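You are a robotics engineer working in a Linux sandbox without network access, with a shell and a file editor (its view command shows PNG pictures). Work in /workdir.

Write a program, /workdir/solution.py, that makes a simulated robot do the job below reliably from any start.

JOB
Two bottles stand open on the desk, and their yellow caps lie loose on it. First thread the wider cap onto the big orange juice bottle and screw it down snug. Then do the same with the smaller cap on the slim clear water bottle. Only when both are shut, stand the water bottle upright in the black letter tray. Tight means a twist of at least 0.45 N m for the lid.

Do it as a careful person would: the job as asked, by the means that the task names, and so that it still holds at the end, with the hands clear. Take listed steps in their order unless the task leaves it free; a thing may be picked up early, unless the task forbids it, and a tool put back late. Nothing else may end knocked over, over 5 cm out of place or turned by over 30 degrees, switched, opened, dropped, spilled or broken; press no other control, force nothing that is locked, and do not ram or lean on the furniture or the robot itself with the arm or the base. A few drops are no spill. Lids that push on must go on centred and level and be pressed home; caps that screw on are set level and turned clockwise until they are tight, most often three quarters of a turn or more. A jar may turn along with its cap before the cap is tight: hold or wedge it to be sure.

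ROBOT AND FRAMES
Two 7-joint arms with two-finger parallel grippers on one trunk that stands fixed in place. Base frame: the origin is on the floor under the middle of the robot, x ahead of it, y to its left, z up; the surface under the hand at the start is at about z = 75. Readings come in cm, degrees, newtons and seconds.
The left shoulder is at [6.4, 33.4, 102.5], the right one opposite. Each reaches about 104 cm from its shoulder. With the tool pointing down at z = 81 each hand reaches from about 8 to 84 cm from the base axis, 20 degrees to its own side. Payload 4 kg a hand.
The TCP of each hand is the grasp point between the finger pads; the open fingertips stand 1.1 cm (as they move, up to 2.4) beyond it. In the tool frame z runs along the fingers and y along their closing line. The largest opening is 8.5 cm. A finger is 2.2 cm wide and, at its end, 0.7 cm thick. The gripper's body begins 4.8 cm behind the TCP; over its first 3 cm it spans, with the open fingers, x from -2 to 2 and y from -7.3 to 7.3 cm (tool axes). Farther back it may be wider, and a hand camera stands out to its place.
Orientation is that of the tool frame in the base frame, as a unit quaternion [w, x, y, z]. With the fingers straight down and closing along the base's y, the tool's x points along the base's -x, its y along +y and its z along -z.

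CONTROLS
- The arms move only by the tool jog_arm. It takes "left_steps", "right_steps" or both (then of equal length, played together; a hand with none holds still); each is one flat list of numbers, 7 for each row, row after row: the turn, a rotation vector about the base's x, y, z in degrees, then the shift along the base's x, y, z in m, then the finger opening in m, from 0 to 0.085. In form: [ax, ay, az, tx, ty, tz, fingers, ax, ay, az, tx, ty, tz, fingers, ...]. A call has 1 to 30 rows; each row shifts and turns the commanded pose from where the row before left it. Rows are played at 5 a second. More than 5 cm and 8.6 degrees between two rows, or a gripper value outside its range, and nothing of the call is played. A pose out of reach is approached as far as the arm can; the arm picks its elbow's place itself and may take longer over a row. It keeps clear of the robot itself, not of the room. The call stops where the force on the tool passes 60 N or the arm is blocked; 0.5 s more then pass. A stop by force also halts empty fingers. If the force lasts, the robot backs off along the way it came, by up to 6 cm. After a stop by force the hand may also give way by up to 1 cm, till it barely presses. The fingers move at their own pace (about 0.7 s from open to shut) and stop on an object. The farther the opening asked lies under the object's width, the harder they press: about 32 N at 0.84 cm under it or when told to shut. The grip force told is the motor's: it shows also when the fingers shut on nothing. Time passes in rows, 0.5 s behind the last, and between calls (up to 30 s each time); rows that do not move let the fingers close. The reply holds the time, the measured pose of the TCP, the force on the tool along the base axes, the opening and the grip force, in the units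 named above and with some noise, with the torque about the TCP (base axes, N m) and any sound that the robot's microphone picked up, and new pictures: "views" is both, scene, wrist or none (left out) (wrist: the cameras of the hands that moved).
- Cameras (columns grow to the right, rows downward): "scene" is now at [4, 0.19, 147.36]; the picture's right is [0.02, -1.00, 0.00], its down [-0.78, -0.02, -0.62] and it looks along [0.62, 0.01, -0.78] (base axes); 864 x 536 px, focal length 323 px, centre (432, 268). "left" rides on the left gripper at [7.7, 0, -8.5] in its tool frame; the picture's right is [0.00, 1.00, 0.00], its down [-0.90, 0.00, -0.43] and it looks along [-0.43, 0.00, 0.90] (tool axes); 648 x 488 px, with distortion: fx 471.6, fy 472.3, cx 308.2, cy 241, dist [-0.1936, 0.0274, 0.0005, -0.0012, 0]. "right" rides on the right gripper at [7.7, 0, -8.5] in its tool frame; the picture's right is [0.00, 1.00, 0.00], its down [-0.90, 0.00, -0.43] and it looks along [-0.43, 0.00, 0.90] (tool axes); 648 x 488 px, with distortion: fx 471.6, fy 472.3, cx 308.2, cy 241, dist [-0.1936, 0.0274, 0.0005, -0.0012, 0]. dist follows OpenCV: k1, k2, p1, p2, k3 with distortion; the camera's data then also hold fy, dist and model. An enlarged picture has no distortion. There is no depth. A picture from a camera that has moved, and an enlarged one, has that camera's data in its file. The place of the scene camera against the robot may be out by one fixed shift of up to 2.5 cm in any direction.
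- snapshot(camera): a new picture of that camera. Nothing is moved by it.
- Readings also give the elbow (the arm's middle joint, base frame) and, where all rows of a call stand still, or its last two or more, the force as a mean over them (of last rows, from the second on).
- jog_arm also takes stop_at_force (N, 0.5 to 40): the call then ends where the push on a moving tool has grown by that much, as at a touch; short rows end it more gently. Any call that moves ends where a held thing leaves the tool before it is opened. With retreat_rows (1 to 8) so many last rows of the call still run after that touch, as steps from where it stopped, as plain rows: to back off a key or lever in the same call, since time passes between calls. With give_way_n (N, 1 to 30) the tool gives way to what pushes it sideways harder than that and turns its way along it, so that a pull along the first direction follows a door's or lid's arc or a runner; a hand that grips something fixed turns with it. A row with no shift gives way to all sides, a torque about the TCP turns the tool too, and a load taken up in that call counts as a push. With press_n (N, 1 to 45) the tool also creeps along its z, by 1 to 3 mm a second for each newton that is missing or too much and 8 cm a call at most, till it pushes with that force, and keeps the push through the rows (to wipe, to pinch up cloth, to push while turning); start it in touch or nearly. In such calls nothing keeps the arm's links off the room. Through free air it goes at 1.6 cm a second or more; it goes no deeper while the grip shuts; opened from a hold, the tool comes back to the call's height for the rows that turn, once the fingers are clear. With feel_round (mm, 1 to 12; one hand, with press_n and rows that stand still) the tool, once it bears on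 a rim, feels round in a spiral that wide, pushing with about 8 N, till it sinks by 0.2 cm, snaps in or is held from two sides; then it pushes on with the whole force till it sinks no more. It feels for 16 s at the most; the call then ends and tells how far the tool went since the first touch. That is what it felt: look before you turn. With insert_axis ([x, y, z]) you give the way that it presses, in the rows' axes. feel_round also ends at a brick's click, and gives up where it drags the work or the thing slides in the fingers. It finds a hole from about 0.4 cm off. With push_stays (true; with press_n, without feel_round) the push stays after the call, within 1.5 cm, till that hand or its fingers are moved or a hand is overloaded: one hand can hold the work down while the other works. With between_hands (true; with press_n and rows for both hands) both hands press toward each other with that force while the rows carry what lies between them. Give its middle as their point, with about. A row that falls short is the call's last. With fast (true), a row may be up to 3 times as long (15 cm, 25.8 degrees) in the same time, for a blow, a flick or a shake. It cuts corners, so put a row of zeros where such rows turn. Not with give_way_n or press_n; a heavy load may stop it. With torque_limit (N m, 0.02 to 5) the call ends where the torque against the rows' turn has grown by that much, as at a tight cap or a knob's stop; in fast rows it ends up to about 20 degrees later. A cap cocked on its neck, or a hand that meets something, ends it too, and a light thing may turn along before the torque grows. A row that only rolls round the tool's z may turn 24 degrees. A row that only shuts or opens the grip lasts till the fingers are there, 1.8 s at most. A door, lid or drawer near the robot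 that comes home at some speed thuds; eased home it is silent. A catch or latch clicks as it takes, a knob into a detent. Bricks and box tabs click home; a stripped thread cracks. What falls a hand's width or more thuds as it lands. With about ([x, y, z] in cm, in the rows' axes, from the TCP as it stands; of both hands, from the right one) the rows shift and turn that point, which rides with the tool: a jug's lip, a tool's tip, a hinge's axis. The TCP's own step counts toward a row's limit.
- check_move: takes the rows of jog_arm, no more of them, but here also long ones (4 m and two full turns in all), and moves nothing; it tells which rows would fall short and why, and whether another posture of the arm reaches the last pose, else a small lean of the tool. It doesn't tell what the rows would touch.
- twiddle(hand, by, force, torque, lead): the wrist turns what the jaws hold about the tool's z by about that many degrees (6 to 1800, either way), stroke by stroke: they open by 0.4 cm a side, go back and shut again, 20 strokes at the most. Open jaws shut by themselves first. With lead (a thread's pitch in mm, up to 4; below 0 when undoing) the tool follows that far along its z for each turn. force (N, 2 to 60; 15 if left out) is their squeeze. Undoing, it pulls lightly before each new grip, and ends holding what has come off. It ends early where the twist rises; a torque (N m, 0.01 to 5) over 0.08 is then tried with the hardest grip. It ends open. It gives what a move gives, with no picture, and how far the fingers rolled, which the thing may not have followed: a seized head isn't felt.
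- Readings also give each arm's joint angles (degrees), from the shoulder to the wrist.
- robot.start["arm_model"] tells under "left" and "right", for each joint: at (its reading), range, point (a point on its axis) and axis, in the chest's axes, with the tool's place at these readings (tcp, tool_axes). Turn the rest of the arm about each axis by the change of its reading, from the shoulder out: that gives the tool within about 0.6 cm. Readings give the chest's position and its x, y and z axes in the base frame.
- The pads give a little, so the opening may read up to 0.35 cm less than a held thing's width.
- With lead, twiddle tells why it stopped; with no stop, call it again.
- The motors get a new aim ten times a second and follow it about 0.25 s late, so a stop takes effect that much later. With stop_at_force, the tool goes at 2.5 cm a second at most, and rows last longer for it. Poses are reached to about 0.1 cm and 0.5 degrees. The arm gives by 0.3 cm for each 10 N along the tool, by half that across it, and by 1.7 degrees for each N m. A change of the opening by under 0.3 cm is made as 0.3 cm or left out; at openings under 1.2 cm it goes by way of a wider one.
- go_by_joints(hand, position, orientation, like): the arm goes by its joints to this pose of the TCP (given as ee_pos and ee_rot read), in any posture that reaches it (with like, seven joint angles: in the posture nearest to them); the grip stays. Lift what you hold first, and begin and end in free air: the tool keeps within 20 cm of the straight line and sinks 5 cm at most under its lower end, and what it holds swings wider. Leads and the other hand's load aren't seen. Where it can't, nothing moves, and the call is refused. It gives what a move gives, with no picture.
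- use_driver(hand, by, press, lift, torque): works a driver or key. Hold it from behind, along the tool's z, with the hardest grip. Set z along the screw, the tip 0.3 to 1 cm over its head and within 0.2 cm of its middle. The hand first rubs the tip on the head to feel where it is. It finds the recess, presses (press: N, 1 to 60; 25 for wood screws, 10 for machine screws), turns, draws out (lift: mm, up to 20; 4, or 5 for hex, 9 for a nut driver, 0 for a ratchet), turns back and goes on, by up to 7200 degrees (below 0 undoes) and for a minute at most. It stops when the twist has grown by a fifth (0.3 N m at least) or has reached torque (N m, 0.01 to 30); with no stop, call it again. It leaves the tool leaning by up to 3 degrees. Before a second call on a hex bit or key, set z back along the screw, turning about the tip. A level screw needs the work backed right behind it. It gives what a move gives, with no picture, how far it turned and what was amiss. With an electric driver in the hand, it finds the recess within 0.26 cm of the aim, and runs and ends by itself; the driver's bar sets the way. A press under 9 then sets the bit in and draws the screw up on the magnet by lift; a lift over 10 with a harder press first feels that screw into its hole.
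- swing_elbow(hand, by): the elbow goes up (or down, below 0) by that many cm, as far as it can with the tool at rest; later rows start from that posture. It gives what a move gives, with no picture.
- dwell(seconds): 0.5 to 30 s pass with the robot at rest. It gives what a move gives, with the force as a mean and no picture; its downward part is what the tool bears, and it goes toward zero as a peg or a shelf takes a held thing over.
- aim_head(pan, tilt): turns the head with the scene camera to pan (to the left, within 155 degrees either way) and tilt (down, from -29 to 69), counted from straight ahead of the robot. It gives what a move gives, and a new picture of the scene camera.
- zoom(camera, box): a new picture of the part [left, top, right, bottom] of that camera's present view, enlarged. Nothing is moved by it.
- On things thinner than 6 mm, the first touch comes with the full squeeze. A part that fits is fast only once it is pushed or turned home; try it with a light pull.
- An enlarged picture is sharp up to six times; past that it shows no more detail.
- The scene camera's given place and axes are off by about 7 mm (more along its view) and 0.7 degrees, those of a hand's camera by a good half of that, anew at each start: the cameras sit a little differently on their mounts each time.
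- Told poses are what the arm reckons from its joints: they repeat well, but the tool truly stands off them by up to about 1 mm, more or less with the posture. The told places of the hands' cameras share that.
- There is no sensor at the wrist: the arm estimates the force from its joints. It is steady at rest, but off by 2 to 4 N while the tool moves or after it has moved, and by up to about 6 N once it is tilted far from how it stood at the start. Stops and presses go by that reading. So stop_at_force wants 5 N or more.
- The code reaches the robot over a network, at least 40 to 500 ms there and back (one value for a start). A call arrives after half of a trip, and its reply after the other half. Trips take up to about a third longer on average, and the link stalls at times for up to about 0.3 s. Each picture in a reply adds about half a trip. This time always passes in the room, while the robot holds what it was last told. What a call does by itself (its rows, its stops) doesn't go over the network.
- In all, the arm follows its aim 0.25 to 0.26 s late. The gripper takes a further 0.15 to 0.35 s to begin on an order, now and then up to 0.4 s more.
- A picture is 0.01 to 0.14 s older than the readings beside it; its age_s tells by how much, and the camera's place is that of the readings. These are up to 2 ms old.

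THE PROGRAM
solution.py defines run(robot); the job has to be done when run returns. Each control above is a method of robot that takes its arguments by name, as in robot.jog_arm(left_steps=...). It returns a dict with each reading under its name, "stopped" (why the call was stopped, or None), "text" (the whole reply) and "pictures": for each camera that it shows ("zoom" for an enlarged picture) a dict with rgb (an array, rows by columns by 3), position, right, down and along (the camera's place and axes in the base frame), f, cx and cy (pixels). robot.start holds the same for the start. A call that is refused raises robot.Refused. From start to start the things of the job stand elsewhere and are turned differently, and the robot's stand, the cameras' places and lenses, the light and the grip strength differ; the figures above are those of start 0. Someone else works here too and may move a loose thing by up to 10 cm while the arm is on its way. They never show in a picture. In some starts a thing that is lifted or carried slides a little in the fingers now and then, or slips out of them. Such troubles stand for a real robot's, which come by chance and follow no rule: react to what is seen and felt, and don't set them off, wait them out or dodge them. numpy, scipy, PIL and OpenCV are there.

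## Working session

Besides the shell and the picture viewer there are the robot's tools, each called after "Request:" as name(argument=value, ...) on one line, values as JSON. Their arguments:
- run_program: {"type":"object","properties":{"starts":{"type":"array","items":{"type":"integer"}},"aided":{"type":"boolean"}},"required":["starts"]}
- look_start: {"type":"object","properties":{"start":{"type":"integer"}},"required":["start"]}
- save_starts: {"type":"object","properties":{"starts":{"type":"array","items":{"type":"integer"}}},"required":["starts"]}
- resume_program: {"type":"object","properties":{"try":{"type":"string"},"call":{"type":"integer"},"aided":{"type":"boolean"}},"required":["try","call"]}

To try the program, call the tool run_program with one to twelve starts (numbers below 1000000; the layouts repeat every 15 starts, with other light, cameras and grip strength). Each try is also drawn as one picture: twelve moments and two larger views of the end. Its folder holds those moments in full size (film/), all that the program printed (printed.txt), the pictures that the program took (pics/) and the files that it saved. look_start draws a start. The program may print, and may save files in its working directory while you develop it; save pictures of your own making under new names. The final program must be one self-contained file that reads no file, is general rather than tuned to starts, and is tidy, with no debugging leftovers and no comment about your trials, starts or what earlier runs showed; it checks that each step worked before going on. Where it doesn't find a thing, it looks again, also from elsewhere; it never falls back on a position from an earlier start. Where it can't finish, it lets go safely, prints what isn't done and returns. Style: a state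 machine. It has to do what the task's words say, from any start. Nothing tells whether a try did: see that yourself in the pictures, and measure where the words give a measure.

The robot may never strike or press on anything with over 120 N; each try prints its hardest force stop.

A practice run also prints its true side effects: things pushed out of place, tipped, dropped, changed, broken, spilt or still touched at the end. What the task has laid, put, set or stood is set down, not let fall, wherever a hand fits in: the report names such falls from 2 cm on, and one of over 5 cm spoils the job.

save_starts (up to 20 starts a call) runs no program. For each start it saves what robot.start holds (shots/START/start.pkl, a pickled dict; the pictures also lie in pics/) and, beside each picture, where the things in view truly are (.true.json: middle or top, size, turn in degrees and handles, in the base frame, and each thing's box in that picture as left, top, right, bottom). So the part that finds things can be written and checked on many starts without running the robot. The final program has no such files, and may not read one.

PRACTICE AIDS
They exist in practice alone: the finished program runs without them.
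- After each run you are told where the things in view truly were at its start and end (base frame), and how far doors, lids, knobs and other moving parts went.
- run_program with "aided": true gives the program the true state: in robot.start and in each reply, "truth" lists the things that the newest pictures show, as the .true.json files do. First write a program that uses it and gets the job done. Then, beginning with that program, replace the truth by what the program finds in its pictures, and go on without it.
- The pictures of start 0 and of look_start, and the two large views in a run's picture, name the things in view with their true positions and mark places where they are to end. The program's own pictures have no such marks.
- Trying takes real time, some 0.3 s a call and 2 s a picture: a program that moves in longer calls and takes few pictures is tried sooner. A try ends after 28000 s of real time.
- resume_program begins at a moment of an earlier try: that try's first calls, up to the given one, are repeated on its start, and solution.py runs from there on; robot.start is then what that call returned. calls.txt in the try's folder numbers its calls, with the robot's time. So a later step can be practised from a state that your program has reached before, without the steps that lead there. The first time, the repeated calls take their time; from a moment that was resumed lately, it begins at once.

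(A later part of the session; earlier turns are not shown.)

Request:
run_program(starts=[522,523,524,534,538,540,541,542,543,544,545,546])

```text
start 522: the program ran to its end; ended at 439 s after 200 calls; force stops 0; side effects: none; picture: runs/049_start522/film.png
truly, at the start (base frame, cm): orange juice bottle middle [50.4, -30.6, 85.4], turned 134.0 degrees; water bottle middle [60.5, -5.6, 85.6], turned -144.0 degrees; letter tray top [59.3, 26.4, 75.4], turned 129.0 degrees; letter tray middle [59.3, 26.4, 78.2], turned 129.0 degrees; lid middle [37.0, -34.0, 75.7], turned 90.0 degrees; lid middle [35.0, -10.0, 75.6], turned 90.0 degrees
truly, at the end (base frame, cm): orange juice bottle middle [50.6, -30.6, 85.4], turned 135.0 degrees; water bottle middle [61.0, 25.8, 86.0], turned -147.0 degrees; letter tray top [59.3, 26.4, 75.4], turned 129.0 degrees; lid middle [50.6, -30.6, 95.4], turned 43.0 degrees
The wide cap is on the juice bottle, tightened with 0.66 N m.
The small cap is on the water bottle, tightened with 0.70 N m.
Both bottles are shut, and the water bottle stands in the tray.

start 523: the program ran to its end; ended at 517 s after 239 calls; force stops 0; side effects: none; picture: runs/049_start523/film.png
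truly, at the start (base frame, cm): orange juice bottle middle [78.2, -6.3, 85.4], turned 135.0 degrees; water bottle middle [67.1, 14.3, 85.6], turned 12.0 degrees; letter tray top [37.3, 27.3, 75.4], turned -7.0 degrees; lid middle [37.0, -29.0, 75.7], turned 90.0 degrees; letter tray middle [37.3, 27.3, 78.2], turned -7.0 degrees; lid middle [35.0, -5.0, 75.6], turned 90.0 degrees
truly, at the end (base frame, cm): orange juice bottle middle [78.4, -6.2, 85.4], turned 132.0 degrees; water bottle middle [39.2, 29.7, 86.0], turned 5.0 degrees; letter tray top [37.3, 27.3, 75.4], turned -7.0 degrees; lid middle [39.2, 29.7, 96.4], turned -64.0 degrees
The wide cap is on the juice bottle, tightened with 0.72 N m.
The small cap is on the water bottle, tightened with 0.83 N m.
Both bottles are shut, and the water bottle stands in the tray.

start 524: the program ran to its end; ended at 508 s after 233 calls; force stops 0; side effects: none; picture: runs/049_start524/film.png
truly, at the start (base frame, cm): orange juice bottle middle [61.2, -29.3, 85.4], turned 129.0 degrees; water bottle middle [60.1, 12.1, 85.6], turned 61.0 degrees; letter tray top [56.0, 34.8, 75.4], turned 100.0 degrees; lid middle [35.0, -5.0, 75.6], turned 90.0 degrees; lid middle [37.0, -29.0, 75.7], turned 90.0 degrees; letter tray middle [56.0, 34.8, 78.2], turned 100.0 degrees
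truly, at the end (base frame, cm): orange juice bottle middle [61.1, -29.3, 85.4], turned 126.0 degrees; water bottle middle [56.1, 34.9, 86.0], turned 45.0 degrees; letter tray top [56.0, 34.8, 75.4], turned 100.0 degrees; lid middle [56.1, 34.9, 96.4], turned -86.0 degrees
The wide cap is on the juice bottle, tightened with 0.67 N m.
The small cap is on the water bottle, tightened with 0.61 N m.
Both bottles are shut, and the water bottle stands in the tray.

start 534: the program ran to its end; ended at 612 s after 309 calls; force stops 0; side effects: none; picture: runs/049_start534/film.png
truly, at the start (base frame, cm): orange juice bottle middle [72.7, -30.8, 85.4], turned 157.0 degrees; water bottle middle [68.7, 9.7, 85.6], turned -116.0 degrees; letter tray top [61.4, 36.3, 75.4], turned 78.0 degrees; lid middle [45.0, -5.0, 75.6], turned 90.0 degrees; letter tray middle [61.4, 36.3, 78.2], turned 78.0 degrees
truly, at the end (base frame, cm): orange juice bottle middle [72.7, -30.4, 85.4], turned 161.0 degrees; water bottle middle [58.1, 38.2, 86.0], turned -134.0 degrees; letter tray top [61.4, 36.3, 75.4], turned 78.0 degrees; lid middle [58.1, 38.2, 96.4], turned 163.0 degrees
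fetch_cap: stopped in row 6 (right hand): the held thing left the tool; the commanded pose is now the measured one
The wide cap is on the juice bottle, tightened with 0.71 N m.
The small cap is on the water bottle, tightened with 0.71 N m.
Both bottles are shut, and the water bottle stands in the tray.

start 538: the program ran to its end; ended at 609 s after 249 calls; force stops 0; side effects: none; picture: runs/049_start538/film.png
truly, at the start (base frame, cm): orange juice bottle middle [78.2, -6.3, 85.4], turned 135.0 degrees; water bottle middle [67.1, 14.3, 85.6], turned 12.0 degrees; letter tray top [37.3, 27.3, 75.4], turned -7.0 degrees; letter tray middle [37.3, 27.3, 78.2], turned -7.0 degrees; lid middle [37.0, -29.0, 75.7], turned 90.0 degrees; lid middle [35.0, -5.0, 75.6], turned 90.0 degrees
truly, at the end (base frame, cm): orange juice bottle middle [78.3, -6.4, 85.4], turned 125.0 degrees; water bottle middle [37.9, 26.9, 86.0], turned -7.0 degrees; lid middle [37.9, 26.9, 96.4], turned -152.0 degrees
The wide cap is on the juice bottle, tightened with 0.83 N m.
The small cap is on the water bottle, tightened with 0.64 N m.
Both bottles are shut, and the water bottle stands in the tray.

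start 540: the program ran to its end; ended at 454 s after 205 calls; force stops 0; side effects: none; picture: runs/049_start540/film.png
truly, at the start (base frame, cm): orange juice bottle middle [66.1, -33.0, 85.4], turned 60.0 degrees; water bottle middle [48.2, 10.4, 85.6], turned 63.0 degrees; letter tray top [45.2, 36.9, 75.4], turned 176.0 degrees; letter tray middle [45.2, 36.9, 78.2], turned 176.0 degrees; lid middle [40.0, -10.0, 75.6], turned 90.0 degrees; lid middle [42.0, -34.0, 75.7], turned 90.0 degrees
truly, at the end (base frame, cm): orange juice bottle middle [66.3, -32.9, 85.4], turned 59.0 degrees; water bottle middle [47.2, 37.4, 86.0], turned 55.0 degrees; letter tray top [45.2, 36.9, 75.4], turned 176.0 degrees; lid middle [47.2, 37.4, 96.4], turned -69.0 degrees
The wide cap is on the juice bottle, tightened with 0.68 N m.
The small cap is on the water bottle, tightened with 0.59 N m.
Both bottles are shut, and the water bottle stands in the tray.

start 541: the program ran to its end; ended at 725 s after 340 calls; force stops 0; side effects: none; picture: runs/049_start541/film.png
truly, at the start (base frame, cm): orange juice bottle middle [27.3, -19.9, 85.4], turned 20.0 degrees; water bottle middle [48.9, 6.2, 85.6], turned 19.0 degrees; letter tray top [37.9, 33.9, 75.4], turned 136.0 degrees; letter tray middle [37.9, 33.9, 78.2], turned 136.0 degrees; lid middle [35.0, -5.0, 75.6], turned 90.0 degrees
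truly, at the end (base frame, cm): orange juice bottle middle [27.5, -19.9, 85.4], turned 20.0 degrees; water bottle middle [38.2, 34.8, 86.0], turned 5.0 degrees; letter tray top [37.9, 33.9, 75.4], turned 136.0 degrees; lid middle [38.2, 34.8, 96.4], turned -177.0 degrees; lid middle [27.5, -19.9, 95.4], turned -2.0 degrees
The wide cap is on the juice bottle, tightened with 0.85 N m.
fetch_cap: stopped in row 15 (right hand): the held thing left the tool; the commanded pose is now the measured one
The small cap is on the water bottle, tightened with 0.57 N m.
Both bottles are shut, and the water bottle stands in the tray.

start 542: the program ran to its end; ended at 458 s after 205 calls; force stops 0; side effects: none; picture: runs/049_start542/film.png
truly, at the start (base frame, cm): orange juice bottle middle [46.5, -17.1, 85.4], turned -67.0 degrees; water bottle middle [67.1, -0.6, 85.6], turned 97.0 degrees; letter tray top [59.9, 24.0, 75.4], turned -115.0 degrees; lid middle [42.0, -29.0, 75.7], turned 90.0 degrees; lid middle [40.0, -5.0, 75.6], turned 90.0 degrees; letter tray middle [59.9, 24.0, 78.2], turned -115.0 degrees
truly, at the end (base frame, cm): orange juice bottle middle [46.5, -17.2, 85.4], turned -67.0 degrees; water bottle middle [61.2, 24.9, 86.0], turned 87.0 degrees; letter tray top [59.9, 24.0, 75.4], turned -115.0 degrees
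The wide cap is on the juice bottle, tightened with 0.71 N m.
The small cap is on the water bottle, tightened with 0.71 N m.
Both bottles are shut, and the water bottle stands in the tray.

start 543: the program ran to its end; ended at 478 s after 212 calls; force stops 0; side effects: none; picture: runs/049_start543/film.png
truly, at the start (base frame, cm): orange juice bottle middle [59.1, -36.9, 85.4], turned 178.0 degrees; water bottle middle [73.8, 5.0, 85.6], turned -173.0 degrees; letter tray top [43.2, 36.9, 75.4], turned -35.0 degrees; lid middle [42.0, -24.0, 75.7], turned 90.0 degrees; lid middle [40.0, 0.0, 75.6], turned 90.0 degrees
truly, at the end (base frame, cm): orange juice bottle middle [59.5, -37.1, 85.4], turned -180.0 degrees; water bottle middle [44.3, 38.6, 86.0], turned 178.0 degrees; letter tray top [43.2, 36.9, 75.4], turned -35.0 degrees; lid middle [44.3, 38.6, 96.4], turned -143.0 degrees; lid middle [59.5, -37.1, 95.4], turned -114.0 degrees
The wide cap is on the juice bottle, tightened with 0.77 N m.
The small cap is on the water bottle, tightened with 0.75 N m.
Both bottles are shut, and the water bottle stands in the tray.

start 544: the program ran to its end; ended at 550 s after 264 calls; force stops 0; side effects: none; picture: runs/049_start544/film.png
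truly, at the start (base frame, cm): orange juice bottle middle [44.8, -41.7, 85.4], turned -157.0 degrees; water bottle middle [35.5, 3.1, 85.6], turned -116.0 degrees; letter tray top [57.8, 19.8, 75.4], turned -177.0 degrees; lid middle [42.0, -29.0, 75.7], turned 90.0 degrees; lid middle [40.0, -5.0, 75.6], turned 90.0 degrees; letter tray middle [57.8, 19.8, 78.2], turned -177.0 degrees
truly, at the end (base frame, cm): orange juice bottle middle [45.0, -41.8, 85.4], turned -159.0 degrees; water bottle middle [57.2, 20.5, 86.0], turned -117.0 degrees; letter tray top [57.8, 19.8, 75.4], turned -177.0 degrees; lid middle [45.0, -41.8, 95.4], turned 160.0 degrees
The wide cap is on the juice bottle, tightened with 0.71 N m.
The small cap is on the water bottle, tightened with 0.58 N m.
Both bottles are shut, and the water bottle stands in the tray.

start 545: the program ran to its end; ended at 671 s after 320 calls; force stops 0; side effects: none; picture: runs/049_start545/film.png
truly, at the start (base frame, cm): orange juice bottle middle [47.5, -18.6, 85.4], turned -78.0 degrees; water bottle middle [68.8, 12.8, 85.6], turned 172.0 degrees; letter tray top [38.0, 30.3, 75.4], turned -131.0 degrees; lid middle [37.0, -29.0, 75.7], turned 90.0 degrees; letter tray middle [38.0, 30.3, 78.2], turned -131.0 degrees; lid middle [35.0, -5.0, 75.6], turned 90.0 degrees
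truly, at the end (base frame, cm): orange juice bottle middle [47.6, -18.9, 85.4], turned -80.0 degrees; water bottle middle [38.1, 31.9, 86.0], turned 162.0 degrees; letter tray top [38.0, 30.3, 75.4], turned -132.0 degrees; lid middle [38.1, 31.9, 96.4], turned -78.0 degrees
seat_cap: the wide cap doesn't sit on the neck
The wide cap is on the juice bottle, tightened with 0.60 N m.
The small cap is on the water bottle, tightened with 0.71 N m.
Both bottles are shut, and the water bottle stands in the tray.

start 546: the program ran to its end; ended at 530 s after 228 calls; force stops 0; side effects: none; picture: runs/049_start546/film.png
truly, at the start (base frame, cm): orange juice bottle middle [53.4, -26.3, 85.4], turned -46.0 degrees; water bottle middle [62.6, 6.6, 85.6], turned 127.0 degrees; letter tray top [60.8, 36.4, 75.4], turned -148.0 degrees; lid middle [42.0, -24.0, 75.7], turned 90.0 degrees
truly, at the end (base frame, cm): orange juice bottle middle [53.4, -26.3, 85.4], turned -46.0 degrees; water bottle middle [60.1, 33.7, 86.0], turned 111.0 degrees; letter tray top [60.8, 36.4, 75.4], turned -148.0 degrees; lid middle [60.1, 33.7, 96.4], turned -167.0 degrees; lid middle [53.4, -26.3, 95.4], turned 168.0 degrees
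The wide cap is on the juice bottle, tightened with 0.66 N m.
The small cap is on the water bottle, tightened with 0.76 N m.
Both bottles are shut, and the water bottle stands in the tray.
```

```bash
cd /workdir && cmp solution.py runs/049_start546/solution.py && cp solution.py dev/solution_049.py && python3 - <<'EOF'
import glob,cv2,numpy as np
ims=[]
for d in sorted(glob.glob('runs/049_*')):
    im=cv2.imread(sorted(glob.glob(d+'/film/*.png'))[-1]); h,w=im.shape[:2]
    im=cv2.resize(im[int(h*.1):int(h*.82),int(w*.17):int(w*.92)],(520,310),interpolation=cv2.INTER_AREA)
    cv2.putText(im,d[-3:],(5,25),0,0.8,(0,0,255),2); ims.append(im)
cv2.imwrite('/tmp/ends.png',np.vstack([np.hstack(ims[i:i+3]) for i in range(0,12,3)]))
EOF
sed -n 40,66p runs/049_start545/calls.txt | tr '\n' ';'; echo; ls runs/049_start545/pics/*.png | xargs -n1 basename | head -32 | tr '\n' ' '
```

```text
40 78.2 s jog_arm;41 78.2 s snapshot;42 83.1 s jog_arm;43 84.3 s jog_arm;44 93.2 s jog_arm;45 93.3 s snapshot;46 94.7 s jog_arm;47 95.8 s jog_arm;48 99.4 s jog_arm;49 101.1 s jog_arm;50 101.2 s snapshot;51 104.8 s jog_arm;52 106.0 s jog_arm;53 108.5 s jog_arm;54 112.5 s jog_arm;55 112.6 s snapshot;56 114.6 s jog_arm;57 114.6 s snapshot;58 116.8 s jog_arm;59 118.6 s jog_arm;60 135.3 s jog_arm;61 137.5 s jog_arm;62 138.7 s jog_arm;63 141.2 s jog_arm;64 145.6 s jog_arm;65 150.2 s jog_arm;66 153.8 s jog_arm;
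000_left.png 000_right.png 000_scene.png 004_scene.png 005_zoom.png 006_zoom.png 007_zoom.png 008_zoom.png 009_zoom.png 010_zoom.png 013_right.png 015_right.png 017_right.png 020_right.png 024_right.png 026_right.png 029_right.png 033_right.png 035_right.png 038_right.png 043_right.png 045_right.png 048_right.png 050_right.png 056_right.png 062_right.png 069_right.png 071_right.png 100_scene.png 101_zoom.png 102_zoom.png 103_zoom.png xargs: basename: terminated by signal 13
```

View /tmp/ends.png

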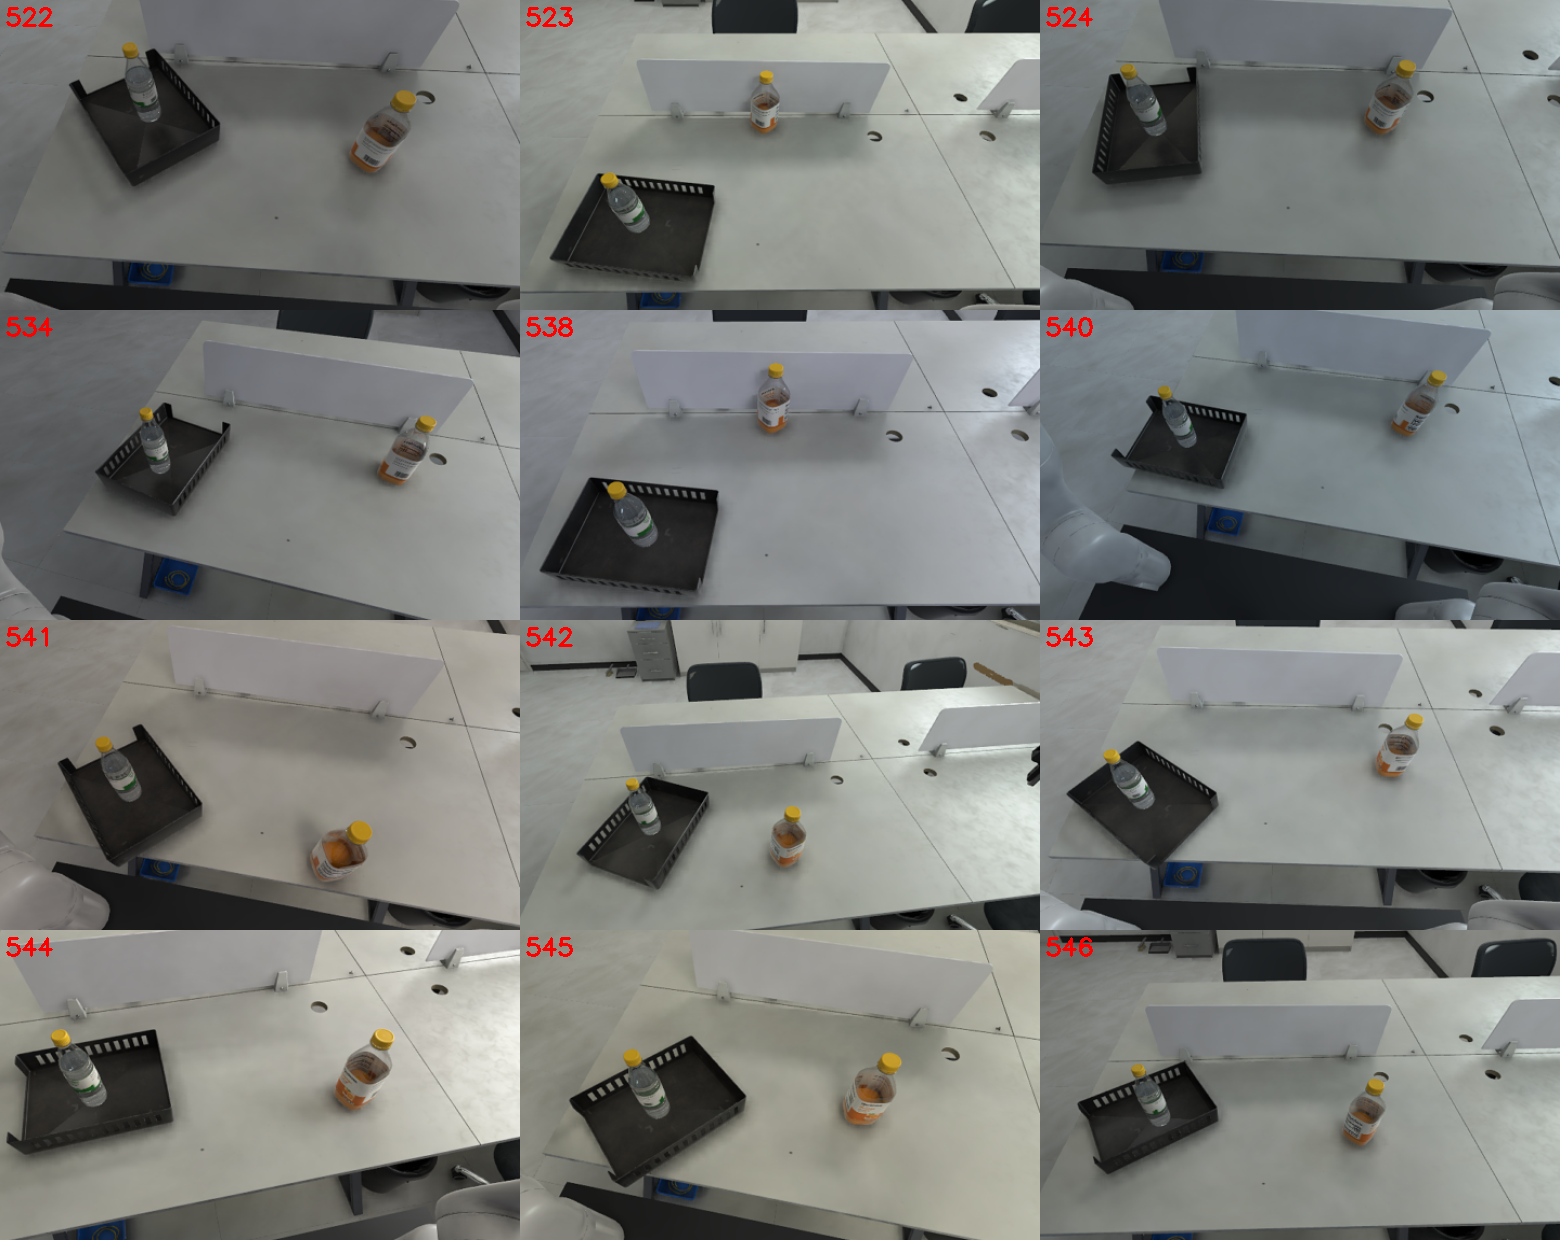

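```bash
cd /workdir && cmp solution.py runs/049_*/solution.py && echo "identical to tested build" && python3 -c "import ast;ast.parse(open('solution.py').read());print('parses')" && wc -l solution.py && grep -nE "truth|open\(|pickle|imwrite|imread|np\.load|np\.save" solution.py; echo "grep done"
```

```text
grep donecmp: invalid --ignore-initial value ‘runs/049_start523/solution.py’
cmp: Try 'cmp --help' for more information.
```

```bash
cd /workdir && for f in runs/049_*/solution.py; do cmp -s solution.py $f && echo "same $f" || echo "DIFFERS $f"; done; python3 -c "import ast;ast.parse(open('solution.py').read());print('parses')"; wc -l solution.py; grep -nE "truth|[^_a-z]open\(|pickle|imwrite|imread|np\.load|np\.save" solution.py; echo "grep done"
```

```text
same runs/049_start522/solution.py
same runs/049_start523/solution.py
same runs/049_start524/solution.py
same runs/049_start534/solution.py
same runs/049_start538/solution.py
same runs/049_start540/solution.py
same runs/049_start541/solution.py
same runs/049_start542/solution.py
same runs/049_start543/solution.py
same runs/049_start544/solution.py
same runs/049_start545/solution.py
same runs/049_start546/solution.py
parses
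1406 solution.py
grep done
```

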